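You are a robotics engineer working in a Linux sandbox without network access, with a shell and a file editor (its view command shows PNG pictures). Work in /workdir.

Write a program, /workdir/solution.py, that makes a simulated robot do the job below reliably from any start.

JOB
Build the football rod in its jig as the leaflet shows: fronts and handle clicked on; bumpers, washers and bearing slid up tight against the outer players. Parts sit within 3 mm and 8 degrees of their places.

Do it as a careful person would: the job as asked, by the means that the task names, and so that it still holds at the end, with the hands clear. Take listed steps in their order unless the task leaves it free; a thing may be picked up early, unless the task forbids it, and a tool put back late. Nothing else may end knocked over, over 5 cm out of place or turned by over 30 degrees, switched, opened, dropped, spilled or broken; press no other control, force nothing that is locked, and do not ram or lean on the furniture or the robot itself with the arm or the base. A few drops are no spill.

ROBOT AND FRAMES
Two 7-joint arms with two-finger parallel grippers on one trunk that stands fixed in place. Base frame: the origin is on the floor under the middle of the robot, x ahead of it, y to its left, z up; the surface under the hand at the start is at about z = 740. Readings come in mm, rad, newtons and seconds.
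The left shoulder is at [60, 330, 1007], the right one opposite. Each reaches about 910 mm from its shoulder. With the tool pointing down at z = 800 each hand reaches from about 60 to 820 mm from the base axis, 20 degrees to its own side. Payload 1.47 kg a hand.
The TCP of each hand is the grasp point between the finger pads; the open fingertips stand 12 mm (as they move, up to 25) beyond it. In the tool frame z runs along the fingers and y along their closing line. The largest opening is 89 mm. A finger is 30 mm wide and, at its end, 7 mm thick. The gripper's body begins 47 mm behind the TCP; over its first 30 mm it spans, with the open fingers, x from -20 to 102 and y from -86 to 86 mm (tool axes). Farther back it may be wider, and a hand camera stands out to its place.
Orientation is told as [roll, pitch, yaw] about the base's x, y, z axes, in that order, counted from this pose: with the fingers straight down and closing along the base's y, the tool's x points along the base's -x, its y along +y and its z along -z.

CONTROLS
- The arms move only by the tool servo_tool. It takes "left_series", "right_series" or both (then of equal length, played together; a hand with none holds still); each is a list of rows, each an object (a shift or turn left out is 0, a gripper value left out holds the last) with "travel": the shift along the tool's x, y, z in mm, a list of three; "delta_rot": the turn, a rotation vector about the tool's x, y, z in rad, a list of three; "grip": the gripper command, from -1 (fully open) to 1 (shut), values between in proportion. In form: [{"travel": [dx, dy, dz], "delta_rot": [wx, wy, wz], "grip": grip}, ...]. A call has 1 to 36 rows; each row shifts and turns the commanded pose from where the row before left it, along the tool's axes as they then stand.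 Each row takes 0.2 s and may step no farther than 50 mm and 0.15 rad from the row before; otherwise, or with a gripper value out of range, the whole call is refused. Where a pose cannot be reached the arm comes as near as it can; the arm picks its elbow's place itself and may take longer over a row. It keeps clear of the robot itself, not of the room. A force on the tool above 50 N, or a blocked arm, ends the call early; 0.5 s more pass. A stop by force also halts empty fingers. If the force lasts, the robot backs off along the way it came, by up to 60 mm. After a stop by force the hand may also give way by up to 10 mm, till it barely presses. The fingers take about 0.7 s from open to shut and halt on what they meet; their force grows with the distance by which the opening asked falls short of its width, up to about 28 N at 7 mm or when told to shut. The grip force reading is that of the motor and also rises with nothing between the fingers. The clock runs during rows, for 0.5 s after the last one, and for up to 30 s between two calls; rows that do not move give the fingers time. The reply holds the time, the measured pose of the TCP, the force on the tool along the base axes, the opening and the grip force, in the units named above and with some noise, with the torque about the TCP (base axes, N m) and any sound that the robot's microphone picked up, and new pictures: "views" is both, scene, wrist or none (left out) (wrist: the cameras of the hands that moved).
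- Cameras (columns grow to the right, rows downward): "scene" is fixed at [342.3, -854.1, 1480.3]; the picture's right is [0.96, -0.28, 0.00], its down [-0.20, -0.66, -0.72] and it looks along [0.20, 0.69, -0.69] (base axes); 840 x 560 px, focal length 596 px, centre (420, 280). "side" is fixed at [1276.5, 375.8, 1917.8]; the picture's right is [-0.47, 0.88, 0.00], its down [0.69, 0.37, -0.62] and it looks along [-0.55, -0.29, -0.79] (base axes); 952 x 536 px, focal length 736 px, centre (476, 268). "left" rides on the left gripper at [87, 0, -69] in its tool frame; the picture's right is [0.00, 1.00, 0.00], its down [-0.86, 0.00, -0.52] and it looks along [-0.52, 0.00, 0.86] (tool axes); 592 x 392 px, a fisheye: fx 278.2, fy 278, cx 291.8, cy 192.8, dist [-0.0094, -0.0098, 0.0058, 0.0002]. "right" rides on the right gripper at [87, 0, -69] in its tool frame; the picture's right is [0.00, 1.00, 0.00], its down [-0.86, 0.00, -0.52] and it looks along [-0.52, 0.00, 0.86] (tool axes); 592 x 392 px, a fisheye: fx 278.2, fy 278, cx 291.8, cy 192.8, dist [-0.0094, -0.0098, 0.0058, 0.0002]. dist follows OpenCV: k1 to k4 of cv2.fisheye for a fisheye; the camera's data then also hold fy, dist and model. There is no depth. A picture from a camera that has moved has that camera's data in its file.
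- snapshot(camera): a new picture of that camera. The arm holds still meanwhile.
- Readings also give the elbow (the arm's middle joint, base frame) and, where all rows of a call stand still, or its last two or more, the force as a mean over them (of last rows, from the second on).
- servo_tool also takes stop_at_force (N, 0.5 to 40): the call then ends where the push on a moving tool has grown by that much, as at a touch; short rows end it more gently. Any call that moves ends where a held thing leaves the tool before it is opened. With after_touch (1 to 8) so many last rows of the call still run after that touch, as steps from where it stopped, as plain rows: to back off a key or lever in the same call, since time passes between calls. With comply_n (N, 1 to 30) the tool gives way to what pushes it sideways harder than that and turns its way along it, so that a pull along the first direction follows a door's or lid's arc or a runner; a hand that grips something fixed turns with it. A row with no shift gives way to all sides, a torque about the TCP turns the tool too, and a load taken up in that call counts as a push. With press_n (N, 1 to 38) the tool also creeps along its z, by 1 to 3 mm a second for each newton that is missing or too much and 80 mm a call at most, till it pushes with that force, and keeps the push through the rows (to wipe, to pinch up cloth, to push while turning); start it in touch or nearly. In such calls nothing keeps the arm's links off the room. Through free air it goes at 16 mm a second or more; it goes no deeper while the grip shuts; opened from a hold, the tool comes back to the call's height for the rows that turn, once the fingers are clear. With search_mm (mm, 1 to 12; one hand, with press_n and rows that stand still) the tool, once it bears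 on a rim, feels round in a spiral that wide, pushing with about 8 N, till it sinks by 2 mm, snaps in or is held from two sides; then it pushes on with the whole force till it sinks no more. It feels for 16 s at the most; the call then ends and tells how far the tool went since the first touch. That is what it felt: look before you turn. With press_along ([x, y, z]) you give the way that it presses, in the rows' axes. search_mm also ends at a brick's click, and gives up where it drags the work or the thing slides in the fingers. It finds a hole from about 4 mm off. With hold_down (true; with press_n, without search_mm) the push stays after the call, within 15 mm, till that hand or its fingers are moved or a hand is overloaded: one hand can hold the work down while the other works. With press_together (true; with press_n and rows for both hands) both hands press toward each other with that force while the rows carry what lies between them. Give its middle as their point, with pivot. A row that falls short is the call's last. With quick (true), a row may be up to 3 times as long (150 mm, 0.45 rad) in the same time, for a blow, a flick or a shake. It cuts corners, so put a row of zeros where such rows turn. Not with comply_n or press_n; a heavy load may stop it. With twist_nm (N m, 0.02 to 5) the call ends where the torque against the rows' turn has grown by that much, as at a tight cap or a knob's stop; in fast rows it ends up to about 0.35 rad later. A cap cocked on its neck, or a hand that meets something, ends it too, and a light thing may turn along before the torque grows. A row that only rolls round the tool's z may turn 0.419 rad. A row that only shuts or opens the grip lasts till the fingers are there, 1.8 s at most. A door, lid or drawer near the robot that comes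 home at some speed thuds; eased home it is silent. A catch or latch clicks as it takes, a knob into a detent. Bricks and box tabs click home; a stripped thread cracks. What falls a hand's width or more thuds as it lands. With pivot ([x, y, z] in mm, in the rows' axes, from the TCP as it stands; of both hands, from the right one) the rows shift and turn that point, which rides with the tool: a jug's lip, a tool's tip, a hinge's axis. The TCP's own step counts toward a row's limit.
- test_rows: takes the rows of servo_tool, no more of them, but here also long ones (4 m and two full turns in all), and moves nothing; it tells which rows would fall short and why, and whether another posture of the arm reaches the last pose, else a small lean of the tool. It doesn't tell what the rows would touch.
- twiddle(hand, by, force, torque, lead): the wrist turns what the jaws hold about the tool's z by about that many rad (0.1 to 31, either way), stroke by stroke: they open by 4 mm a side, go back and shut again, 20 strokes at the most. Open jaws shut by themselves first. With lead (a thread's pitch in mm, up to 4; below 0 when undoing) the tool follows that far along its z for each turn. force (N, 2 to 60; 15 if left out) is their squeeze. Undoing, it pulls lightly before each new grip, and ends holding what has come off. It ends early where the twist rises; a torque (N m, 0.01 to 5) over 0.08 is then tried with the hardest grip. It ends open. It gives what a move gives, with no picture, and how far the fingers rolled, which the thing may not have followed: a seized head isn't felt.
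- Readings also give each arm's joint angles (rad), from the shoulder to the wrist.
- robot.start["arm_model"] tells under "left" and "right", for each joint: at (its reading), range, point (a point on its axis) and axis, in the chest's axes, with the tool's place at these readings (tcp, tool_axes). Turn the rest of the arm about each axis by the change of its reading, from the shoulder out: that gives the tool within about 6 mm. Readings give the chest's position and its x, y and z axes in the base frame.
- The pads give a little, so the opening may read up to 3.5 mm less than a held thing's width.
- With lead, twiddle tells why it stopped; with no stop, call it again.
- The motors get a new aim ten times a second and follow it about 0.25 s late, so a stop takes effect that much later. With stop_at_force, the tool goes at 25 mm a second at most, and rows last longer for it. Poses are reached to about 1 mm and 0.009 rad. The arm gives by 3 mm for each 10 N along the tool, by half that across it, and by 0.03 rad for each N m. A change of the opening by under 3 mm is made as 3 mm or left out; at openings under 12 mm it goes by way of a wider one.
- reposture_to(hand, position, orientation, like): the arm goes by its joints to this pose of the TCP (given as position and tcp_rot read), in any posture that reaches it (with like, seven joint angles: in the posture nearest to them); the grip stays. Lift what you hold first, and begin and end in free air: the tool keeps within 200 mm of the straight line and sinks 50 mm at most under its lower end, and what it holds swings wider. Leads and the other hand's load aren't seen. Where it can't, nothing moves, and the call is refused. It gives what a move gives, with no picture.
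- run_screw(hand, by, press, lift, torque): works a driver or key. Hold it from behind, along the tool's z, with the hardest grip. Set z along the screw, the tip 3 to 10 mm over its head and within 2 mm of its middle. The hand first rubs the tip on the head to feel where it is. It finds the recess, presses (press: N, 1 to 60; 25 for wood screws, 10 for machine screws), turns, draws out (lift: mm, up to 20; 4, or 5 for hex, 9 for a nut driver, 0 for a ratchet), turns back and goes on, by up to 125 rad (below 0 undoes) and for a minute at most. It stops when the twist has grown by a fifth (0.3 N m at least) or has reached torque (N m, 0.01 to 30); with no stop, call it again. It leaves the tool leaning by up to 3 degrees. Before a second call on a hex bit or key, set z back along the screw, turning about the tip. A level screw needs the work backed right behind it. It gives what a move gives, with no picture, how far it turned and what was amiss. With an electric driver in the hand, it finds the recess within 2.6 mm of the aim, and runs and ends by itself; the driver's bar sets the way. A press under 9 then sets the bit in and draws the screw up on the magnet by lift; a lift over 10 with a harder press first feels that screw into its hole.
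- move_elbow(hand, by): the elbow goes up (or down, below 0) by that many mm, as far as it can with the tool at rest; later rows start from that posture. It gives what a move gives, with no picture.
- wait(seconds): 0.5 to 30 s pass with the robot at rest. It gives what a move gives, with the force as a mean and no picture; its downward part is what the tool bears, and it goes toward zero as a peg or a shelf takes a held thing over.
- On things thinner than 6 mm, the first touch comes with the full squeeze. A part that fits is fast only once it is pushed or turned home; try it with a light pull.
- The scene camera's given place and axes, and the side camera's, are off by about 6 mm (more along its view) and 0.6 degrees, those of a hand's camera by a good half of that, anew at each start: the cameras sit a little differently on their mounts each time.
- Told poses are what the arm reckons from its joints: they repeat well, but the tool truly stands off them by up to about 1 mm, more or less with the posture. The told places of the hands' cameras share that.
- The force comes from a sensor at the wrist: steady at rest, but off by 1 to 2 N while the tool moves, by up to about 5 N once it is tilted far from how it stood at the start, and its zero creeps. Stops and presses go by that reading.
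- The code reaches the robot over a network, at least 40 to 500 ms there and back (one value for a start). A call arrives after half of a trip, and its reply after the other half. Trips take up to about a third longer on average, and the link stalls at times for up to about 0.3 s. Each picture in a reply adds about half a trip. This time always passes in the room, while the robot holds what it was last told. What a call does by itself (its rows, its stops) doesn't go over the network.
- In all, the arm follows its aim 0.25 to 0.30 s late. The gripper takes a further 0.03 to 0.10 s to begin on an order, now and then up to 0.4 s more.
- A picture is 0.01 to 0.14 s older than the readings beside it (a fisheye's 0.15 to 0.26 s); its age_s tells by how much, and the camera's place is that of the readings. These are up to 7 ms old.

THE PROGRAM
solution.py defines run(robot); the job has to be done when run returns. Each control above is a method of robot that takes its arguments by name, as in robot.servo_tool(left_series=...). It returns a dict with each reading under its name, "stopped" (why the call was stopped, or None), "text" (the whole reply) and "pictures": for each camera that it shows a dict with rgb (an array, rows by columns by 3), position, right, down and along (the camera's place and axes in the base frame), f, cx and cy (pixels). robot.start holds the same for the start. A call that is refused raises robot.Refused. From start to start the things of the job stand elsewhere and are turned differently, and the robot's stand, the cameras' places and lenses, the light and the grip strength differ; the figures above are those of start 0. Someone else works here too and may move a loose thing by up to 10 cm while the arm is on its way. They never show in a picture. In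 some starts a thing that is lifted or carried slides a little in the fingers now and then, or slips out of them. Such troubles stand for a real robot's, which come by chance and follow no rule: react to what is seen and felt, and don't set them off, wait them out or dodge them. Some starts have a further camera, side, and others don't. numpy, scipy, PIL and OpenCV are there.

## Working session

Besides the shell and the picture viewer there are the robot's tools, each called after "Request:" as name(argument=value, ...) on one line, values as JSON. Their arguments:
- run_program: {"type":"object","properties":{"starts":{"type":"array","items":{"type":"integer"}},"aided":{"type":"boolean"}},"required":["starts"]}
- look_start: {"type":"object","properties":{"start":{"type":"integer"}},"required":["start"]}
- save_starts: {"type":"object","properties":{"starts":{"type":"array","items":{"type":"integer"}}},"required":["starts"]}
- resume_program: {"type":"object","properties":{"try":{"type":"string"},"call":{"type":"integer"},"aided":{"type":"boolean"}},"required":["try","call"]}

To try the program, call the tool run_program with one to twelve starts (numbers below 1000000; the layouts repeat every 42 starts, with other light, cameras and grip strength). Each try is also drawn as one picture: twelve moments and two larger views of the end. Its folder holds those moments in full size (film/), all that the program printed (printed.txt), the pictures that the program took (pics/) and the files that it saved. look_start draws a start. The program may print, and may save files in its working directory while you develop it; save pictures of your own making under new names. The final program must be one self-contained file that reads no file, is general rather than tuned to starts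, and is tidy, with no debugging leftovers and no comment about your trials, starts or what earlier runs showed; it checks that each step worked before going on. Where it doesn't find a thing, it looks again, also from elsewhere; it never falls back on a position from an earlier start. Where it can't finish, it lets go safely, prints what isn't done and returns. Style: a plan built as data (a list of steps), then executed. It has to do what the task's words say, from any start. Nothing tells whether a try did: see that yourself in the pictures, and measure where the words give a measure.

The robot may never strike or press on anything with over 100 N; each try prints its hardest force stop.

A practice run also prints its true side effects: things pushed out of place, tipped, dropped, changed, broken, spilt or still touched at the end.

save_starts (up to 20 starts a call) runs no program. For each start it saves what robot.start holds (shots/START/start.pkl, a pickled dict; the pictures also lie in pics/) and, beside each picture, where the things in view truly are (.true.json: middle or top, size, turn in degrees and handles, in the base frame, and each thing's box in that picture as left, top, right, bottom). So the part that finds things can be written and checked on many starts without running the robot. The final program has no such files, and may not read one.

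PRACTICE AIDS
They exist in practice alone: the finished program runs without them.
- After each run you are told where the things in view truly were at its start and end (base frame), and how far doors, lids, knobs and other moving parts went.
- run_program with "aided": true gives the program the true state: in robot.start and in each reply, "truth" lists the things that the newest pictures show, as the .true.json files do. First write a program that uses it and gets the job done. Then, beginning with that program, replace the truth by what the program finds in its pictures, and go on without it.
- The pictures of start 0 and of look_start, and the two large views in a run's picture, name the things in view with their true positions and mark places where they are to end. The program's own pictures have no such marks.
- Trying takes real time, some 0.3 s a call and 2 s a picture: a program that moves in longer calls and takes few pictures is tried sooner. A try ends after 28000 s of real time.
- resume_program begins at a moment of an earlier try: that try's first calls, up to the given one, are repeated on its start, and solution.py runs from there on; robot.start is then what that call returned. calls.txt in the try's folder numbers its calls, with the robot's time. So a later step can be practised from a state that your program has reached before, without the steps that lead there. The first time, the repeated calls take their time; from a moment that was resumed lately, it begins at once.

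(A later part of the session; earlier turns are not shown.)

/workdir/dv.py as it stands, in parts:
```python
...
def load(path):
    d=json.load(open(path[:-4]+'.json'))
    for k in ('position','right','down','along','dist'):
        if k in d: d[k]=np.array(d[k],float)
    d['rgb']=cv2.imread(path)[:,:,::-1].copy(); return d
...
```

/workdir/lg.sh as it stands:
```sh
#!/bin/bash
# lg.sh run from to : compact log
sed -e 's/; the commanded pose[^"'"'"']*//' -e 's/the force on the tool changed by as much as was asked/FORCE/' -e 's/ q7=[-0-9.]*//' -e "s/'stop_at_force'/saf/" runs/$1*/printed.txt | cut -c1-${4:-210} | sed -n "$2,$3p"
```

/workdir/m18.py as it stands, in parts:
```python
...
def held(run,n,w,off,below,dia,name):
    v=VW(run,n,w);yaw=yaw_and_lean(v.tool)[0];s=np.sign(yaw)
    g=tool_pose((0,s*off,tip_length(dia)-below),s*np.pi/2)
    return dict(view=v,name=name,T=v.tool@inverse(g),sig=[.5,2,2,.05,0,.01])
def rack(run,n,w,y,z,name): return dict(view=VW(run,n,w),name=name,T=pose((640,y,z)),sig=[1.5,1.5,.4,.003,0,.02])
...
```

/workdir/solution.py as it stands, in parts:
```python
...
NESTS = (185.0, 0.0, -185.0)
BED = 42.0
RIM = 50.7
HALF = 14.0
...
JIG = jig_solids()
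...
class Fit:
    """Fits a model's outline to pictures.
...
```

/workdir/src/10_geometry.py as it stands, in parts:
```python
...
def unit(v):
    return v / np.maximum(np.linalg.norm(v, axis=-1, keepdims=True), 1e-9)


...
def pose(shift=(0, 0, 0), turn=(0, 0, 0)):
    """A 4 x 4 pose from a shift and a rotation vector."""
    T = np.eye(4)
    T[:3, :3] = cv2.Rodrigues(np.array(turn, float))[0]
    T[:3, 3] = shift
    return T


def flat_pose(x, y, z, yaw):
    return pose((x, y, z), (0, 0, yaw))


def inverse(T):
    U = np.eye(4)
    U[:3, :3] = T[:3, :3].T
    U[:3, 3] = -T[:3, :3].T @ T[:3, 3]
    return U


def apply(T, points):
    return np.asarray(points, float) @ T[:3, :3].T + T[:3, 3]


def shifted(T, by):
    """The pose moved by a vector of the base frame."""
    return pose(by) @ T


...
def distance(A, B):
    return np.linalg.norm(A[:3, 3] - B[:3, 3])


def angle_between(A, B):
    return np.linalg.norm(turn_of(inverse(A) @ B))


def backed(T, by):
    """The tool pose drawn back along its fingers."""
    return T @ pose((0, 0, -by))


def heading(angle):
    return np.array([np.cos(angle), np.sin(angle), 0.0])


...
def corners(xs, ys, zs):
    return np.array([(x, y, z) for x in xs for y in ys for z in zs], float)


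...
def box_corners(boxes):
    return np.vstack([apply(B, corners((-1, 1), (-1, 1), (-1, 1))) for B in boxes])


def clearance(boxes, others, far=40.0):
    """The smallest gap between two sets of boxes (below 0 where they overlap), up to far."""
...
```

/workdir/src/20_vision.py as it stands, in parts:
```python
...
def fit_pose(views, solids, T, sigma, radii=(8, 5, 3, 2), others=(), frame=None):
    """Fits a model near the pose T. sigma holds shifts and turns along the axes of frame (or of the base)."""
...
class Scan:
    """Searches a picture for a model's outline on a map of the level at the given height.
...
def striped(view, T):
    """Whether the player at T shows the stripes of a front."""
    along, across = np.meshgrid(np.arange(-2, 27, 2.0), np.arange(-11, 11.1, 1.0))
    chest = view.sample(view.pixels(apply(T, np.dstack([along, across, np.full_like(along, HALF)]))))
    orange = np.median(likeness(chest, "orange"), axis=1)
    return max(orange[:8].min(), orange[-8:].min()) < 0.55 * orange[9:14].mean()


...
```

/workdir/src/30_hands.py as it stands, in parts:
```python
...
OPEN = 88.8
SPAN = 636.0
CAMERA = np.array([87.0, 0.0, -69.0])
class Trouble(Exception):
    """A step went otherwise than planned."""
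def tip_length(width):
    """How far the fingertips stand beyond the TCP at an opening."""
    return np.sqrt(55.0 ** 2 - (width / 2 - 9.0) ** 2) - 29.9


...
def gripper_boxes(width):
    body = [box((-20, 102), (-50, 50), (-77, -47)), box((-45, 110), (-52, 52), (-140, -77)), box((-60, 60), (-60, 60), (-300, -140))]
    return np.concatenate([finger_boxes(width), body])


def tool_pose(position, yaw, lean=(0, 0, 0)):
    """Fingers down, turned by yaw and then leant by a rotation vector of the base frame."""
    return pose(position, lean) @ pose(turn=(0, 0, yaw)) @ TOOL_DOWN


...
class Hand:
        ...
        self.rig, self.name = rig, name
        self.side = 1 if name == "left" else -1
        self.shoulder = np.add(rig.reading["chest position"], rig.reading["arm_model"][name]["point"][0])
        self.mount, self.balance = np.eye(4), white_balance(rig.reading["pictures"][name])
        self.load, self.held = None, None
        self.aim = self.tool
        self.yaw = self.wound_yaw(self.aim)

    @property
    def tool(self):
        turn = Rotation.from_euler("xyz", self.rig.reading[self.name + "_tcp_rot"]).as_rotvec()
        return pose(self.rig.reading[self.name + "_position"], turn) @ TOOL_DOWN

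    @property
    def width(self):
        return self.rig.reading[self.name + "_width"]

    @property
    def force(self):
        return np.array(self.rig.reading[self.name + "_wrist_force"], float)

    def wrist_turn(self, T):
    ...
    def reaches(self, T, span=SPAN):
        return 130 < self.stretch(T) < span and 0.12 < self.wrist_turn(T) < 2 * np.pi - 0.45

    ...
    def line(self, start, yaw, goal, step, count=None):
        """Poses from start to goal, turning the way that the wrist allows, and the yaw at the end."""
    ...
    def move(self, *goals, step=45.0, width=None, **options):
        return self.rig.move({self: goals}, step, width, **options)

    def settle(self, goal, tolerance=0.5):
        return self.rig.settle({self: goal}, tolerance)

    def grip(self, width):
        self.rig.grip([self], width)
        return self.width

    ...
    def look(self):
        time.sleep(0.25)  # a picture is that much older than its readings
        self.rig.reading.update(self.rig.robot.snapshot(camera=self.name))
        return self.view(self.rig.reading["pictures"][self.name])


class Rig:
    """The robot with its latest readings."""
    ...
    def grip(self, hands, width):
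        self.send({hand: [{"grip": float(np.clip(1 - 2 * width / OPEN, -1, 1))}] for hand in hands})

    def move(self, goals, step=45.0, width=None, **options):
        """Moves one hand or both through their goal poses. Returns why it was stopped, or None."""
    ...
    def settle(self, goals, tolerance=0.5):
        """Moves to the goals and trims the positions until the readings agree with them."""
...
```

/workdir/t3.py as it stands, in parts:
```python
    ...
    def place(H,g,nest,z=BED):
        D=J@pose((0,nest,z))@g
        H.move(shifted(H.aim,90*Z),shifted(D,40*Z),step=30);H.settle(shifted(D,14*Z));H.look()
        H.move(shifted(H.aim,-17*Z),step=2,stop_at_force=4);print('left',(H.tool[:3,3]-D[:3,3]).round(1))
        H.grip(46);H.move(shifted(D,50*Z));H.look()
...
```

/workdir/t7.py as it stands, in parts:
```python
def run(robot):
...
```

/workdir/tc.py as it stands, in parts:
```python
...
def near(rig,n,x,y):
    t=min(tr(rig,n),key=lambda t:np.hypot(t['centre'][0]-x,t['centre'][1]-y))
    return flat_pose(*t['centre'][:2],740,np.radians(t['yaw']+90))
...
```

```bash
cd /workdir && cat > src/40_bench.py <<'E'


# ---------------------------------------------------------------- what is known of the table

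FLAT = (4, 4, 0.3, 0.003, 0.003, 0.06)
FREE = (8, 8, 8, 0.25, 0.25, 0.25)


class Thing:
    """A thing with its pose, which is None while unknown. It is loose until it is built in."""

    def __init__(self, kind):
        self.kind, self.pose, self.loose = kind, None, True


class Bench:
    """The things on the table and the two hands over it."""

    def __init__(self, robot):
        self.rig = Rig(robot)
        self.jig, self.rack, self.rest, self.leaflet, self.rod = (Thing(kind) for kind in (JIG, RACK, REST, LEAFLET, ROD))
        self.players = [Thing(kind) for kind in (BACK, FRONT) for _ in NESTS]
        self.fittings = [Thing(kind) for kind, _ in RACK_SEATS]
        self.parts = [*self.players, *self.fittings, self.rod]

    def hand(self, side):
        return self.rig.left if side > 0 else self.rig.right

    def loose(self, kind):
        return [thing for thing in self.parts if thing.kind is kind and thing.loose]

    def boxes(self, *without, among=None):
        things = among or (*self.parts, self.jig, self.rack, self.rest, self.leaflet)
        return np.array([B for thing in things if thing.pose is not None and thing not in without
                         for B in thing.pose @ thing.kind.boxes]).reshape(-1, 4, 4)

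    def room(self, *without):
        """The boxes that a hand must keep clear of."""
        return np.concatenate([[TABLE_BOX], self.boxes(*without)])

    def fit(self, thing, views, T, sigma, radii=(8, 5, 3, 2), frame=None):
        return fit_pose(views, thing.kind.solids, T, sigma, radii, self.boxes(thing), T if frame is None else frame)

    def drift(self, view):
        """How the jig in this picture stands off its known pose: the error of the arm in this posture."""
        fit = self.fit(self.jig, [view], self.jig.pose, (1.5, 1.5, 0.5, 0, 0, 0.002), (5, 3, 2))
        return fit.pose @ inverse(self.jig.pose) if fit.agreement > 0.55 and fit.count > 50 else np.eye(4)

    def refit(self, thing, view):
        """Corrects the pose of a thing at rest from a close picture. False if it is not there."""
        fit = self.fit(thing, [view], thing.pose, FLAT, (14, 8, 5, 3, 2), np.eye(4))
        if fit.agreement > 0.45:
            thing.pose = fit.pose
        return fit.agreement > 0.45

    def taken(self, thing, T):
        """Whether another part is already known to lie at T."""
        return any(other is not thing and other.pose is not None and other.kind is thing.kind and distance(other.pose, T) < 12
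                   for other in self.parts)


# ---------------------------------------------------------------- moving about

def at_height(T, height):
    return shifted(T, max(height - T[2, 3], 0) * Z)


def route(bench, hand, start, goal, width):
    """Up, across and down, at the lowest height at which the hand and its load are clear of all things."""
    body, room = hand.boxes(width), bench.room(hand.load)
    margin, lowest = (7, TABLE) if hand.load else (15, min(TABLE + 125, goal[2, 3] + distance(start, goal)))
    for height in np.arange(max(start[2, 3], goal[2, 3], lowest), TABLE + 400, 6):
        up, over = at_height(start, height), at_height(goal, height)
        if all(clearance(T @ body, room, margin) >= margin for T in [up, *hand.line(up, hand.yaw, over, 12)[0]]):
            return [T for T, beside in ((up, start), (over, goal)) if distance(T, beside) > 0.5] + [goal]
    raise Trouble("there is no free way for the hand")


def park(bench, hand):
    goal = tool_pose((330, hand.side * 480, TABLE + 260), hand.side * np.pi / 2)
    if distance(hand.tool, goal) > 20:
        go(bench, hand, goal)


def go(bench, hand, goal, width=None):
    stopped = hand.move(*route(bench, hand, hand.aim, goal, width or hand.width), step=20 if hand.load else 45, width=width)
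    if stopped or distance(hand.tool, goal) > 8:
        raise Trouble(f"the {hand.name} hand did not arrive ({stopped or 'out of reach'})")


def travel(bench, hand, goal, width=None):
    """Takes the hand to a pose, with the other one out of its way."""
    park(bench, bench.hand(-hand.side))
    go(bench, hand, goal, width)


def viewpoint(bench, hand, point, away, yaws, leans=(0, 0.3, 0.6)):
    """A free tool pose from which the camera sees the point from that far away, or None."""
    outward = np.cross(unit((point - hand.shoulder) * (1, 1, 0)), Z)
    for lean, yaw in product(leans, yaws):
        T = tool_pose(point, yaw, lean * outward) @ pose(away * np.array([0.34, 0, -0.94]) - CAMERA)
        if hand.reaches(T) and clearance(T @ gripper_boxes(OPEN), bench.room(), 15) >= 15:
            return T
    return None


def look_at(bench, point, away, yaws=(np.pi, 0, np.pi / 2, -np.pi / 2), leans=(0, 0.3, 0.6), hands=None):
    """A picture of the point from the nearest hand that can take it."""
    for hand in hands or sorted(bench.rig.hands, key=lambda hand: np.linalg.norm(hand.tool[:3, 3] - point)):
        T = viewpoint(bench, hand, point, away, yaws, leans)
        if T is not None:
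            travel(bench, hand, T, max(hand.width, 60))
            return hand.look()
    raise Trouble("no hand can look there")


# ---------------------------------------------------------------- finding things

def turns(count, T=np.eye(4), span=2 * np.pi):
    return [pose(turn=(0, 0, span * i / count)) @ T for i in range(count)]


def askew(most, step, height):
    return [flat_pose(0, 0, height, yaw) for yaw in np.arange(-most, most + step / 2, step)]


def stances(kind):
    """The ways a part can rest on the table, over the origin."""
    if kind in (BACK, FRONT):
        return turns(48, pose(TABLE * Z)) + turns(48, pose((TABLE + HALF) * Z, np.pi * X))
    lying = pose((TABLE + kind.radius) * Z)
    if kind is HANDLE:
        return turns(48, lying)
    return turns(12, lying, np.pi) + [pose((TABLE + kind.half_length) * Z, -np.pi / 2 * X)]


def find_jig(bench):
    """Finds the jig in the hands' pictures, from higher up if need be."""
    views = [hand.view(bench.rig.reading["pictures"][hand.name]) for hand in bench.rig.hands]
    for y in (None, 0, 200, -200):
        if y is not None:
            views = [look_at(bench, np.array([520, y, TABLE]), 400, (0, np.pi / 2, -np.pi / 2))]
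        for view in views:
            found = Scan(view, (570, 30), (140, 250), TABLE + RIM, 215).run(JIG.solids, askew(0.2, 0.025, TABLE))
            if found and found[0][0] > 0.65:
                bench.jig.pose = bench.fit(bench.jig, [view], found[0][1], (5, 5, 0, 0, 0, 0.03)).pose
                return
    raise Trouble("the jig is not to be seen")


def calibrate(bench, side):
    """Learns how a hand's camera sits on its mount from pictures of the jig."""
    hand, jig = bench.hand(side), bench.jig
    nest = apply(jig.pose, (0, side * NESTS[0], RIM))
    views = [look_at(bench, nest, 145, [side * yaw], [lean], [hand])
             for yaw, lean in ((0.3, 0), (np.pi / 2, 0), (np.pi, 0), (np.pi, 0.5))]
    start = max((bench.fit(jig, views[2:3], jig.pose @ pose((x, y, 0)), (6, 6, 3, 0, 0, 0.02), (14, 8, 5, 3))
                 for x, y in product((-7, 0, 7), repeat=2)), key=lambda fit: fit.agreement).pose
    start = shifted(start, (TABLE - start[2, 3]) * Z)
    fit = Fit(views, JIG.solids, lambda x, view: inverse(view.told @ pose(x[4:7], x[7:])) @ start @ flat_pose(*x[:4]),
              (5, 5, 1, 0.02, 4, 4, 4, 0.01, 0.01, 0.01), (24, 14, 8, 5, 3, 2))
    if fit.agreement < 0.65:
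        raise Trouble("the pictures of the jig do not agree")
    hand.mount, jig.pose = pose(fit.x[4:7], fit.x[7:]), start @ flat_pose(*fit.x[:4])


def find_rack_and_rod(bench):
    """Finds the rack with the fittings and the rod on its rest; the leaflet stands behind that."""
    jig = bench.jig.pose
    for side, away, y in ((-1, 300, -40), (1, 260, 0), (-1, 230, -90)):
        view = look_at(bench, apply(jig, (120, y, 24)), away, [0], hands=[bench.hand(side)])
        racks = Scan(view, apply(jig, (125, -45, 0)), (70, 140), TABLE + 24, 215).run(FULL_RACK, askew(0.21, 0.015, TABLE))
        rods = Scan(view, apply(jig, (205, -40, 0)), (70, 140), TABLE + 28, ROD_END).run(
            ROD_WITH_REST, askew(0.12, 0.008, TABLE + ROD_ON_REST))
        if racks[0][0] > 0.42 and rods[0][0] > 0.42:
            break
    else:
        raise Trouble("the rack and the rod are not to be seen")
    bench.rack.pose = fit_pose([view], FULL_RACK, racks[0][1], (4, 4, 0, 0, 0, 0.02), (5, 3, 2), bench.boxes()).pose
    for thing, (_, seat) in zip(bench.fittings, RACK_SEATS):
        thing.pose = bench.rack.pose @ seat
    bench.rod.pose = fit_pose([view], ROD_WITH_REST, rods[0][1], (3, 0, 0, 0, 0, 0.01), (4, 3, 2)).pose
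    bench.leaflet.pose = shifted(bench.rod.pose, -ROD_ON_REST * Z)
    find_sleeve(bench)
    bench.rest.pose = bench.leaflet.pose = shifted(bench.rod.pose, -ROD_ON_REST * Z)


def find_sleeve(bench):
    """Fixes the rod's place along its length by its black end."""
    rod = bench.rod
    sleeve = rod.pose @ pose((0, SLEEVE / 2 - ROD_END, 0))
    view = look_at(bench, sleeve[:3, 3], 220, (0, -np.pi / 2), hands=[bench.rig.right])
    found = Scan(view, sleeve[:3, 3], (30, 140), sleeve[2, 3], SLEEVE).run(SLEEVE_END, [shifted(sleeve, sleeve[:3, 3] * (-1, -1, 0))])
    for _, T in found[:4]:
        fit = fit_pose([view], SLEEVE_END, T, (3, 3, 0, 0, 0, 0.005), (5, 3, 2))
        along = apply(inverse(sleeve), fit.pose[:3, 3])
        if fit.agreement > 0.55 and abs(along[0]) < 8:
            rod.pose = rod.pose @ pose((0, along[1], 0))
            return
    raise Trouble("the rod's black end is not to be seen")


def spot_players(bench, view, middle, reach):
    """Notes where the halves that are not known yet lie in a picture, each right side up."""
    for _ in range(2):
        scan = Scan(view, middle, reach, TABLE + 10, 60, bench.boxes(among=bench.players))
        for score, T in scan.run(BACK.solids, turns(48, pose(TABLE * Z)), "orange"):
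            T = fit_pose([view], BACK.solids, T, FLAT, (5, 3, 2)).pose
            unknown = [thing for thing in bench.loose(FRONT if striped(view, T) else BACK) if thing.pose is None]
            if score > 0.4 and unknown and clearance(T @ BACK.boxes, bench.boxes(), 1) > -4:
                fit = bench.fit(unknown[0], [view], T, FLAT, (4, 3, 2))
                if fit.agreement > 0.5:
                    unknown[0].pose = fit.pose


def find_players(bench, kind, side):
    """Looks over one side of the table for the halves that lie there."""
    for x, y, yaw in ((520, 330, 0), (450, 280, np.pi), (640, 460, 0), (400, 480, np.pi)):
        if all(thing.pose is not None for thing in bench.loose(kind)):
            return
        view = look_at(bench, np.array([x, side * y, TABLE]), 340, [yaw, side * np.pi / 2], hands=[bench.hand(side)])
        spot_players(bench, view, (580, side * 340), (320, 280))


def examine(bench, thing, guess):
    """Looks closely from two sides at what may be the thing, in any pose near the guess. True if it is."""
    point = guess[:3, 3]
    views = [look_at(bench, point, 170, yaws) for yaws in ((np.pi, 0, 0.8, -0.8), (np.pi / 2, -np.pi / 2, 2.4, -2.4))]
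    starts = [guess]
    for rise, view in product((0, PLATE, 30, BED + 8), views):
        scan = Scan(view, point, (35, 35), TABLE + rise + 12, 60, bench.boxes(thing, among=bench.parts) if not rise else ())
        starts += [T for _, T in scan.run(thing.kind.solids, [shifted(T, rise * Z) for T in stances(thing.kind)])]
    fits = [bench.fit(thing, views, T, FREE, (12, 8, 5, 3, 2, 2)) for T in starts]
    best = max(fits, key=lambda fit: fit.agreement * (fit.count > 40 and not bench.taken(thing, fit.pose)))
    if best.agreement > 0.6 and not bench.taken(thing, best.pose):
        thing.pose = best.pose
    return thing.pose is not None


def search(bench, thing, near):
    """Looks for a part, first round the point and then over the whole table."""
    thing.pose = None
    places = sorted(product((330, 520, 720), (-480, -240, 0, 240, 480)), key=lambda place: np.linalg.norm(place - near[:2]))
    tried = []
    for x, y in (near[:2], *places):
        try:
            view = look_at(bench, np.array([x, y, TABLE]), 260)
        except Trouble:
            continue
        scan = Scan(view, (x, y), (170, 170), TABLE + 12, 60, bench.boxes(among=bench.parts))
        for score, T in scan.run(thing.kind.solids, stances(thing.kind), "orange" if thing in bench.players else None)[:2]:
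            if score > 0.4 and all(distance(T, other) > 20 for other in tried):
                tried.append(T)
                if examine(bench, thing, T):
                    return
    raise Trouble(f"a {thing.kind.name} is nowhere to be seen")
E
cat > src/50_grasps.py <<'E'


# ---------------------------------------------------------------- taking hold

HOVER = 45.0
Grasp = namedtuple("Grasp", "cost tool width")
Plan = namedtuple("Plan", "cost hand thing stance grasp opening")


def pad_pose(tip, yaw, lean, width):
    """The tool pose that puts the middle of the fingertips at tip when they are that far apart."""
    return backed(tool_pose(tip, yaw, lean), tip_length(width))


@lru_cache(None)
def player_grasps(kind):
    """Holds across a half from its top, each where enough of the pads bears on its widest piece."""
    flanks = [(34.0, corners(np.r_[-7:6, 22:31], [0], np.arange(3, 12.0))), (26.0, corners(range(-27, -10), [0], range(4, 11))),
              (23.6, corners(range(45, 52), [0], range(2, 6) if kind is FRONT else range(9, 13))),
              (22.0, corners(range(-58, -48), [0], range(3, 12)))]
    grasps = []
    for at, yaw, lean in product(range(-64, 56, 2), (np.pi, 0), (0, -0.25, 0.25, -0.5, 0.5)):
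        tip = (at, 0, 2 + 15 * abs(np.sin(lean)))
        for width, flank in flanks:
            x, _, z = apply(inverse(tool_pose(tip, yaw, lean * Y)), flank).T
            if np.any((np.abs(x) < 18) & (z < 2)):
                touch = flank[(np.abs(x) < 14.5) & (z < 0)]
                if len(touch) >= 25:
                    cost = 0.02 * abs(touch[:, 0].mean() - 2) + 15 / len(touch) + 2 * abs(lean) + 0.4 * (yaw == 0)
                    grasps.append(Grasp(cost, pad_pose(tip, yaw, lean * Y, width), width))
                break
    return grasps


@lru_cache(None)
def ring_grasps(kind):
    """Holds across a round part with the camera toward its leading end (+y), the wrist leaning back from that end."""
    width, grasps = 2.0 * kind.radius, []
    best_deep = {BUMPER: 7, WASHER: 5.5, BEARING: 8, HANDLE: 9}[kind]
    best_ahead = 3 if kind in (BUMPER, WASHER) else 0
    for lean, deep, ahead in product((0, -0.2, 0.2, 0.35, 0.5, 0.7, 0.9, 1.1, 1.3), (best_deep, 4, 2.5), (best_ahead, -6, 10)):
        tool = tool_pose((0, 0, 0), -np.pi / 2, lean * X) @ pose((-ahead, 0, deep - tip_length(width)))
        grasps.append(Grasp(abs(lean) + 0.15 * (best_deep - deep) + 0.04 * abs(ahead - best_ahead), tool, width))
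    return grasps


def same_poses(thing):
    """The poses that a part, being round or not, can be said to have, each with the cost of a hold from its top."""
    if thing.kind in (BACK, FRONT):
        return [(0, thing.pose)]
    options = []
    for end in (1,) if thing.kind is HANDLE else (1, -1):
        axis = end * thing.pose[:3, 1]
        level = abs(axis[2]) < 0.8
        T = thing.pose.copy()
        T[:3, 0] = unit(np.cross(axis, Z if level else X))
        T[:3, 1], T[:3, 2] = axis, np.cross(T[:3, 0], axis)
        rolls = (0, -0.15, 0.15, -0.3, 0.3, -0.5, 0.5) if level else np.arange(16) * np.pi / 8
        options += [(1.5 * abs(roll) * level, T @ pose(turn=roll * Y)) for roll in rolls]
    return options


def open_gap(T, width, room):
    """How much room the fingers have at T, on their way there and while they shut, at the best of two openings."""
    shut = clearance(T @ gripper_boxes(round(width)), room, 6)
    if shut < 0.5:
        return shut, width
    return max((min(shut, *(clearance(backed(T, by) @ gripper_boxes(round(opening)), room, 6) for by in (0, 20, HOVER))), opening)
               for opening in (width + 6, width + 14))


def plan_grasp(bench, thing, goal, hands):
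    """The best hold that one of the hands can take on the thing where it lies and keep at the goal, or None."""
    grasps = player_grasps(thing.kind) if thing in bench.players else ring_grasps(thing.kind)
    room, best = bench.room(thing), None
    options = [(cost + grasp.cost, hand, stance, grasp) for grasp in grasps for hand in hands if hand.reaches(goal @ grasp.tool)
               for cost, stance in same_poses(thing) if (stance @ grasp.tool)[2, 2] < -0.6]
    for cost, hand, stance, grasp in sorted(options, key=lambda option: option[0]):
        if best and cost >= best.cost:
            break
        pick = stance @ grasp.tool
        if hand.reaches(pick) and hand.reaches(backed(pick, HOVER), SPAN + 6):
            gap, opening = open_gap(pick, grasp.width, room)
            if gap >= 0.5:
                gap = min(gap, clearance(goal @ grasp.tool @ gripper_boxes(round(grasp.width + 6)), room, 6))
            cost += 0.25 * max(2 - gap, 0) + 0.2 * (opening < grasp.width + 10)
            if gap >= 0.5 and (not best or cost < best.cost):
                best = Plan(cost, hand, thing, stance, grasp, opening)
    return best


def resting(thing, x, y, yaw):
    """The thing's pose when it is set down level on the table at that place, the way up that it is."""
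    if thing.kind in (BACK, FRONT):
        return flat_pose(x, y, TABLE, yaw)
    if abs(thing.pose[2, 1]) < 0.8:
        return flat_pose(x, y, TABLE + thing.kind.radius, yaw)
    return flat_pose(x, y, TABLE + thing.kind.half_length, yaw) @ pose(turn=-np.pi / 2 * X)


def free_spots(bench, thing):
    """Poses on the bare table in front of the jig, where both hands reach."""
    others, (x, y) = bench.boxes(thing), bench.jig.pose[:2, 3]
    for aside, back, yaw in product((0, 60, -60, 130, -130, 220, -220), (175, 240), (np.pi / 2, 0, -np.pi / 2, np.pi)):
        T = resting(thing, x - back, y / 2 + aside, yaw)
        if clearance(T @ thing.kind.boxes, others, 40) >= 40:
            yield T


def take(bench, plan):
    """Grips a thing as planned, after a last look at it from just above."""
    hand, thing, grasp = plan.hand, plan.thing, plan.grasp
    travel(bench, hand, backed(plan.stance @ grasp.tool, HOVER), plan.opening)
    before = thing.pose = plan.stance
    if not bench.refit(thing, hand.look()):
        search(bench, thing, before[:3, 3])
    if distance(before, thing.pose) > 5 or angle_between(before, thing.pose) > 0.12:
        raise Trouble(f"the {thing.kind.name} is not where it was")
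    pick = thing.pose @ grasp.tool
    hand.settle(backed(pick, 24))
    hand.move(backed(hand.aim, -24), step=8, stop_at_force=5)
    if (pick[:3, 3] - hand.tool[:3, 3]) @ pick[:3, 2] > 2:
        hand.move(backed(hand.aim, HOVER))
        raise Trouble(f"the fingers met something beside the {thing.kind.name}")
    width = hand.grip(grasp.width - 3 if thing.kind is BUMPER else 0)
    if not grasp.width - 5 < width < grasp.width + 2.5:
        let_go(hand)
        raise Trouble(f"the fingers shut on {width:.0f} mm, not on the {thing.kind.name}")
    hand.load, hand.held = thing, inverse(hand.tool) @ thing.pose
    hand.held[1, 3] = 0


def let_go(hand, rise=HOVER):
    hand.load = None
    hand.grip(min(max(hand.width, 16) + 9, OPEN))
    hand.move(backed(hand.aim, rise), step=20)


def lose_check(bench, hand, stopped):
    """Raises if the load has left the fingers, after looking for where it went."""
    thing = hand.load
    if "left the tool" in (stopped or "") or hand.width < 10:
        hand.load = None
        search(bench, thing, thing.pose[:3, 3])
        raise Trouble(f"the {thing.kind.name} slipped out of the fingers")


def way_out(bench, hand):
    """Tool poses that bring the load from under whatever is over it, to where it can be lifted."""
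    room, body = bench.room(hand.load), hand.boxes(hand.width)
    start = shifted(hand.aim, 4 * Z)

    def clear(T, offsets, margin):
        return all(clearance(shifted(T, offset) @ body, room, margin + 1) > margin for offset in offsets)

    upward = np.outer((14, 24, 34, 50), Z)
    if clear(start, upward, -1):
        return []
    for length, angle in product(range(20, 200, 15), np.arange(16) * np.pi / 8):
        end = shifted(start, length * heading(angle))
        if hand.reaches(end) and clear(end, upward, 8) and clear(start, np.outer(range(10, length, 10), heading(angle)), 1):
            return [start, end]
    return []


def carry(bench, hand, goal):
    """Carries the load, low over the things, till it is at the goal pose."""
    path = way_out(bench, hand)
    path += route(bench, hand, path[-1] if path else hand.aim, goal @ inverse(hand.held), hand.width)
    stopped = hand.move(*path, step=18)
    lose_check(bench, hand, stopped)
    if stopped:
        raise Trouble(f"the {hand.load.kind.name} could not be carried on ({stopped})")


def look_at_load(bench, hand):
    """Takes a picture and finds in it how the load sits in the fingers, where it may have slid or turned."""
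    view, thing, tool = hand.look(), hand.load, hand.tool
    expected = tool @ hand.held
    best = bench.fit(thing, [view], expected, (1.5, 0.3, 0.25, 0.003, 0.008, 0.01), (8, 5, 3, 2), tool)
    slides = [(0, 0, 0)] if best.agreement > 0.7 else product((-7, 0, 7), (-6, 0, 6), (-0.3, 0, 0.3))
    fits = [bench.fit(thing, [view], tool @ pose((x, 0, z)) @ inverse(tool) @ expected @ pose(turn=turn * hand.held[1, :3]),
                      (4, 0.3, 4, 0.01, 0.12, 0.02), (12, 8, 5, 3, 2), tool) for x, z, turn in slides]
    slid = max(fits, key=lambda fit: fit.agreement)
    if slid.agreement > best.agreement + 0.08:
        best = slid
    lose_check(bench, hand, "left the tool" if best.agreement < 0.3 and hand.grip_force < 1.5 else None)
    if best.agreement < 0.4:
        raise Trouble(f"it is not clear how the {thing.kind.name} is held")
    thing.pose, hand.held = best.pose, inverse(tool) @ best.pose
    return view


def lower(hand, goal, above, beyond=1.5):
    """Lowers the load from that far above onto the goal till it touches. Returns how much too high it ends."""
    target = goal @ inverse(hand.held)
    hand.settle(shifted(target, above * Z), 0.35)
    stopped = hand.move(shifted(hand.aim, -(above + beyond) * Z), step=2.5, stop_at_force=4)
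    return hand.tool[2, 3] - target[2, 3], stopped


def set_down(bench, hand, goal):
    carry(bench, hand, shifted(goal, 14 * Z))
    lose_check(bench, hand, lower(hand, goal, 12, 6)[1])
    let_go(hand)


def fetch(bench, things, goal, hands):
    """Takes the handiest of the things in a hold that suits the goal, and returns the hand.

    Where there is no such hold, a thing is first brought to a better place."""
    for _ in range(4):
        if all(thing.pose is None for thing in things):
            search(bench, things[0], goal[:3, 3])
        known = [thing for thing in things if thing.pose is not None]
        plans = [plan for plan in (plan_grasp(bench, thing, goal, hands) for thing in known) if plan]
        if plans:
            plan = min(plans, key=lambda plan: plan.cost)
            take(bench, plan)
            return plan.hand
        if not any(relay(bench, thing) for thing in known) and not any(rake(bench, thing) for thing in known):
            break
    raise Trouble(f"no {things[0].kind.name} can be taken hold of")


def relay(bench, thing):
    """Moves a thing to the free table in front of the jig. False if no hand can take it."""
    for spot in list(free_spots(bench, thing))[:4]:
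        plan = plan_grasp(bench, thing, spot, bench.rig.hands)
        if plan:
            take(bench, plan)
            set_down(bench, plan.hand, spot)
            return True
    return False


def rake(bench, thing):
    """Pushes a thing that is out of reach or hemmed in over the table with shut fingers. False if there is no way."""
    room, body = bench.room(thing), thing.pose @ thing.kind.boxes
    middle = box_corners(body).mean(0) * (1, 1, 0) + (TABLE + 3) * Z
    hand = min(bench.rig.hands, key=lambda hand: np.linalg.norm(middle - hand.shoulder))
    home = np.arctan2(*(hand.shoulder - middle)[1::-1])
    for turn, lean in product(sorted(np.arange(-7, 9) * np.pi / 8, key=abs), (0, 0.3, 0.6)):
        way = heading(home + turn)
        if any(clearance(pose(d * way + Z) @ body, room, 1) < 0 for d in (10, 35, 60, 85)):
            continue
        for behind in range(20, 90, 4):
            start = pad_pose(middle - behind * way + 4 * lean * Z, home + turn + hand.side * np.pi / 2, lean * np.cross(Z, heading(home)), 0)
            if clearance(start @ gripper_boxes(0), body, 7) >= 7:
                break
        end = shifted(start, 85 * way)
        if all(hand.reaches(T) and clearance(T @ gripper_boxes(0), room, 3) > 1 for T in (backed(start, HOVER), start, end)):
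            travel(bench, hand, backed(start, HOVER), 0.1)
            if not hand.move(start, step=8, stop_at_force=4):
                hand.move(end, step=8, stop_at_force=8)
            hand.move(shifted(hand.aim, HOVER * Z - 8 * way))
            search(bench, thing, middle + 70 * way)
            return True
    return False
E
python - <<'E'
s=open('/workdir/src/30_hands.py').read()
s=s.replace('''    @property
    def force(self):''','''    @property
    def grip_force(self):
        return self.rig.reading[self.name + "_grip_force"]

    @property
    def force(self):''')
open('/workdir/src/30_hands.py','w').write(s)
E
./lg.sh 011 108 135 170; ./lg.sh 012 1 22 170 | tail -8; ./lg.sh 012 30 50 170
```

```text
   [327s] l n=1  p=[639.7, 53.0, 799.3] yaw=1.564 lean=[ 0.005 -0.   ] w=40.3 g=0.1 F=[0.2, 0.1, 0.3] 
   [328s] l n=4 {saf: 4} p=[639.3, 53.2, 781.1] yaw=1.564 lean=[ 0.005 -0.   ] w=40.3 g=0.2 F=[0.0, 0.2, 0.3] 
   [330s] l n=1  p=[639.8, 53.2, 781.1] yaw=1.564 lean=[ 0.005 -0.   ] w=28.4 g=5.1 F=[0.1, 0.2, 0.2] 
   [331s] l n=4  p=[639.3, 53.5, 855.9] yaw=1.564 lean=[ 0.005 -0.   ] w=28.4 g=5.7 F=[0.2, -0.1, -0.3] 
   [334s] l n=6  p=[544.9, 281.5, 854.5] yaw=1.564 lean=[0.005 0.002] w=28.4 g=5.8 F=[0.3, -0.1, 0.5] 
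   [335s] l n=2  p=[545.2, 281.9, 813.8] yaw=1.564 lean=[0.007 0.003] w=28.4 g=5.5 F=[0.5, -0.3, 0.3] 
TRUTH [('rod bumper', [545.0, 277.0, 796.0], 176.0, 90), ('rod bumper', [640.0, -17.0, 763.0], -180.0, 90)]
   [336s] l n=1  p=[545.0, 264.9, 813.3] yaw=1.566 lean=[0.005 0.001] w=28.4 g=5.5 F=[0.1, 0.4, 0.1] 
   [337s] l n=1  p=[544.8, 264.7, 814.3] yaw=1.566 lean=[0.005 0.001] w=28.4 g=5.7 F=[-0.1, 0.1, 0.0] 
   [338s] l n=3  p=[544.9, 261.0, 814.5] yaw=1.566 lean=[0.005 0.001] w=28.4 g=5.5 F=[0.3, 1.3, 0.0] 
IN [-0.1 -0.7  0.4] [0.3 1.3 0. ]
   [339s] l n=3  p=[545.1, 257.6, 814.3] yaw=1.565 lean=[0.007 0.002] w=28.4 g=6.0 F=[1.1, 1.1, -0.5] 
IN [ 0.1 -4.1  0.2] [ 1.1  1.1 -0.5]
   [340s] l n=3  p=[545.1, 252.7, 814.1] yaw=1.566 lean=[0.005 0.001] w=28.4 g=5.1 F=[1.5, 0.6, -0.3] 
IN [ 0.1 -9.   0. ] [ 1.5  0.6 -0.3]
   [342s] l n=3  p=[545.1, 248.8, 813.6] yaw=1.566 lean=[0.005 0.001] w=29.0 g=6.9 F=[0.6, 0.2, 0.3] 
IN [  0.1 -12.9  -0.5] [0.6 0.2 0.3]
   [343s] l n=3  p=[545.1, 245.0, 814.4] yaw=1.566 lean=[0.005 0.001] w=29.7 g=8.7 F=[0.6, 0.9, -0.6] 
IN [  0.1 -16.7   0.3] [ 0.6  0.9 -0.6]
   [344s] l n=3  p=[544.8, 240.9, 813.8] yaw=1.566 lean=[0.005 0.001] w=29.7 g=8.7 F=[0.1, 0.2, 0.1] 
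IN [ -0.2 -20.8  -0.3] [0.1 0.2 0.1]
   [346s] l n=3  p=[545.0, 236.9, 813.5] yaw=1.566 lean=[0.005 0.001] w=29.7 g=9.0 F=[0.1, 0.1, 0.1] 
IN [  0.  -24.8  -0.6] [0.1 0.1 0.1]
   [347s] l n=3  p=[545.2, 233.4, 813.7] yaw=1.564 lean=[0.005 0.002] w=29.7 g=8.7 F=[0.0, 0.2, 0.0] 
IN [  0.2 -28.3  -0.4] [0.  0.2 0. ]
TRUTH [('rod bumper', [545.0, 228.0, 796.0], 178.0, 90), ('rod bumper', [640.0, -17.0, 763.0], -180.0, 90)]
   [349s] l n=2 {saf: 20} p=[545.0, 210.8, 813.7] yaw=1.564 lean=[0.005 0.002] w=29.7 g=8.7 F=[0.5, 0.2, 0.4] 
   [351s] l n=7 {saf: 10} p=[545.0, 204.3, 814.0] yaw=1.569 lean=[0.01  0.004] w=29.7 g=8.5 F=[-0.1, 7.3, 1.7] 
   [547s] r n=1  p=[544.7, -261.5, 811.6] yaw=-1.579 lean=[-0.011  0.005] w=49.5 g=0.1 F=[0.6, -0.6, -0.3] 
   [548s] r n=2  p=[544.1, -256.2, 872.2] yaw=-1.573 lean=[-0.002  0.003] w=49.5 g=0.1 F=[0.9, -0.3, -0.2] 
TRUTH [('rod bearing', [545.0, -262.0, 796.0], -177.0, 90)]
   [550s] r n=3  p=[640.6, -235.9, 868.4] yaw=-1.566 lean=[0.002 0.003] w=41.6 g=0.1 F=[0.5, -0.3, -0.4] 
   [551s] r n=3  p=[639.7, -236.7, 797.2] yaw=-1.564 lean=[ 0.003 -0.002] w=41.6 g=0.1 F=[0.8, -0.5, 0.1] 
   [552s] r n=1  p=[639.7, -236.9, 795.9] yaw=-1.564 lean=[0.003 0.   ] w=41.6 g=0.1 F=[0.5, -0.5, 0.0] 
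   [553s] r n=1  p=[639.7, -236.9, 796.0] yaw=-1.564 lean=[ 0.003 -0.002] w=41.6 g=0.1 F=[0.5, -0.4, 0.0] 
   [554s] r n=1  p=[640.6, -237.1, 797.0] yaw=-1.564 lean=[0.003 0.   ] w=41.6 g=0.1 F=[0.6, -0.5, -0.3] 
   [565s] r n=1  p=[544.6, -554.0, 810.1] yaw=-1.564 lean=[0.003 0.   ] w=31.7 g=27.5 F=[0.1, -0.6, -0.7] 
   [566s] r n=1  p=[545.0, -553.9, 811.2] yaw=-1.564 lean=[0.003 0.   ] w=31.7 g=27.9 F=[0.5, -0.7, -0.9] 
   [567s] r n=1  p=[546.1, -554.0, 809.9] yaw=-1.564 lean=[ 0.003 -0.002] w=31.7 g=27.6 F=[0.7, -0.8, -0.8] 
   [568s] r n=1  p=[545.0, -553.7, 810.9] yaw=-1.564 lean=[0.003 0.   ] w=31.7 g=27.5 F=[0.7, -0.8, -0.9] 
   [569s] r n=6 {saf: 6} p=[545.2, -538.0, 810.6] yaw=-1.564 lean=[0.002 0.   ] w=31.7 g=27.8 F=[0.5, -1.1, -1.9] 
   [574s] r n=21 {saf: 6} p=[544.9, -489.3, 810.5] yaw=-1.569 lean=[ 0.    -0.002] w=31.7 g=28.0 F=[0.6, -1.9, -0.9] ["stopped in row 16 (right hand): FORCE's line, as fa
TRUTH [('rod handle', [545.0, -490.0, 796.0], -175.0, 90)]
   [575s] r n=2  p=[544.9, -489.1, 810.6] yaw=-1.564 lean=[-0.     0.005] w=31.7 g=28.0 F=[1.3, -5.9, -1.0] 
IN [-0.4 61.7  0.1] [ 1.3 -5.9 -1. ] [0.05, 0.07, -0.04] [[545.0, -490.0, 796.0]]
   [576s] r n=2  p=[544.7, -488.9, 810.5] yaw=-1.571 lean=[0.002 0.002] w=31.7 g=27.9 F=[0.6, -9.5, -1.4] 
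IN [-0.6 61.9  0. ] [ 0.6 -9.5 -1.4] [-0.01, 0.08, 0.0] [[545.0, -490.0, 796.0]]
   [577s] r n=2  p=[544.8, -488.0, 810.7] yaw=-1.571 lean=[ 0.002 -0.   ] w=31.7 g=28.0 F=[0.2, -12.2, -2.6] ['heard: snap']
IN [-0.5 62.8  0.2] [  0.2 -12.2  -2.6] [-0.04, 0.04, 0.02] [[545.0, -489.0, 796.0]]
TRUTH [('football rod', [546.0, -124.0, 796.0], -180.0, 90), ('rod washer', [546.0, 216.0, 795.0], -180.0, 90), ('rod bumper', [546.0, 202.0, 795.0], -180.0, 90), ('rod b
   [578s] r n=2  p=[545.0, -488.2, 810.3] yaw=-1.569 lean=[0.004 0.   ] w=31.7 g=27.9 F=[0.8, -4.1, -2.4] 
   [579s] r n=1  p=[545.9, -488.1, 810.3] yaw=-1.567 lean=[0.003 0.002] w=31.7 g=27.8 F=[0.6, -1.4, -2.5] 
   [580s] r n=1  p=[546.2, -488.1, 810.5] yaw=-1.558 lean=[0.004 0.   ] w=43.6 g=0.0 F=[0.7, -0.7, -0.3] 
   [582s] r n=2  p=[545.0, -488.0, 870.9] yaw=-1.558 lean=[0.004 0.   ] w=43.6 g=0.0 F=[0.6, -0.7, -0.3] 
   [583s] r n=3  p=[498.5, -400.6, 950.7] yaw=-1.558 lean=[ 0.    -0.005] w=43.6 g=0.0 F=[0.4, -0.7, -0.2] 
TRUTH [('player back', [532.0, -200.0, 789.0], -90.0, 0), ('player back', [532.0, 170.0, 789.0], -90.0, 0), ('player back', [532.0, -15.0, 789.0], -90.0, 0), ('football r
```

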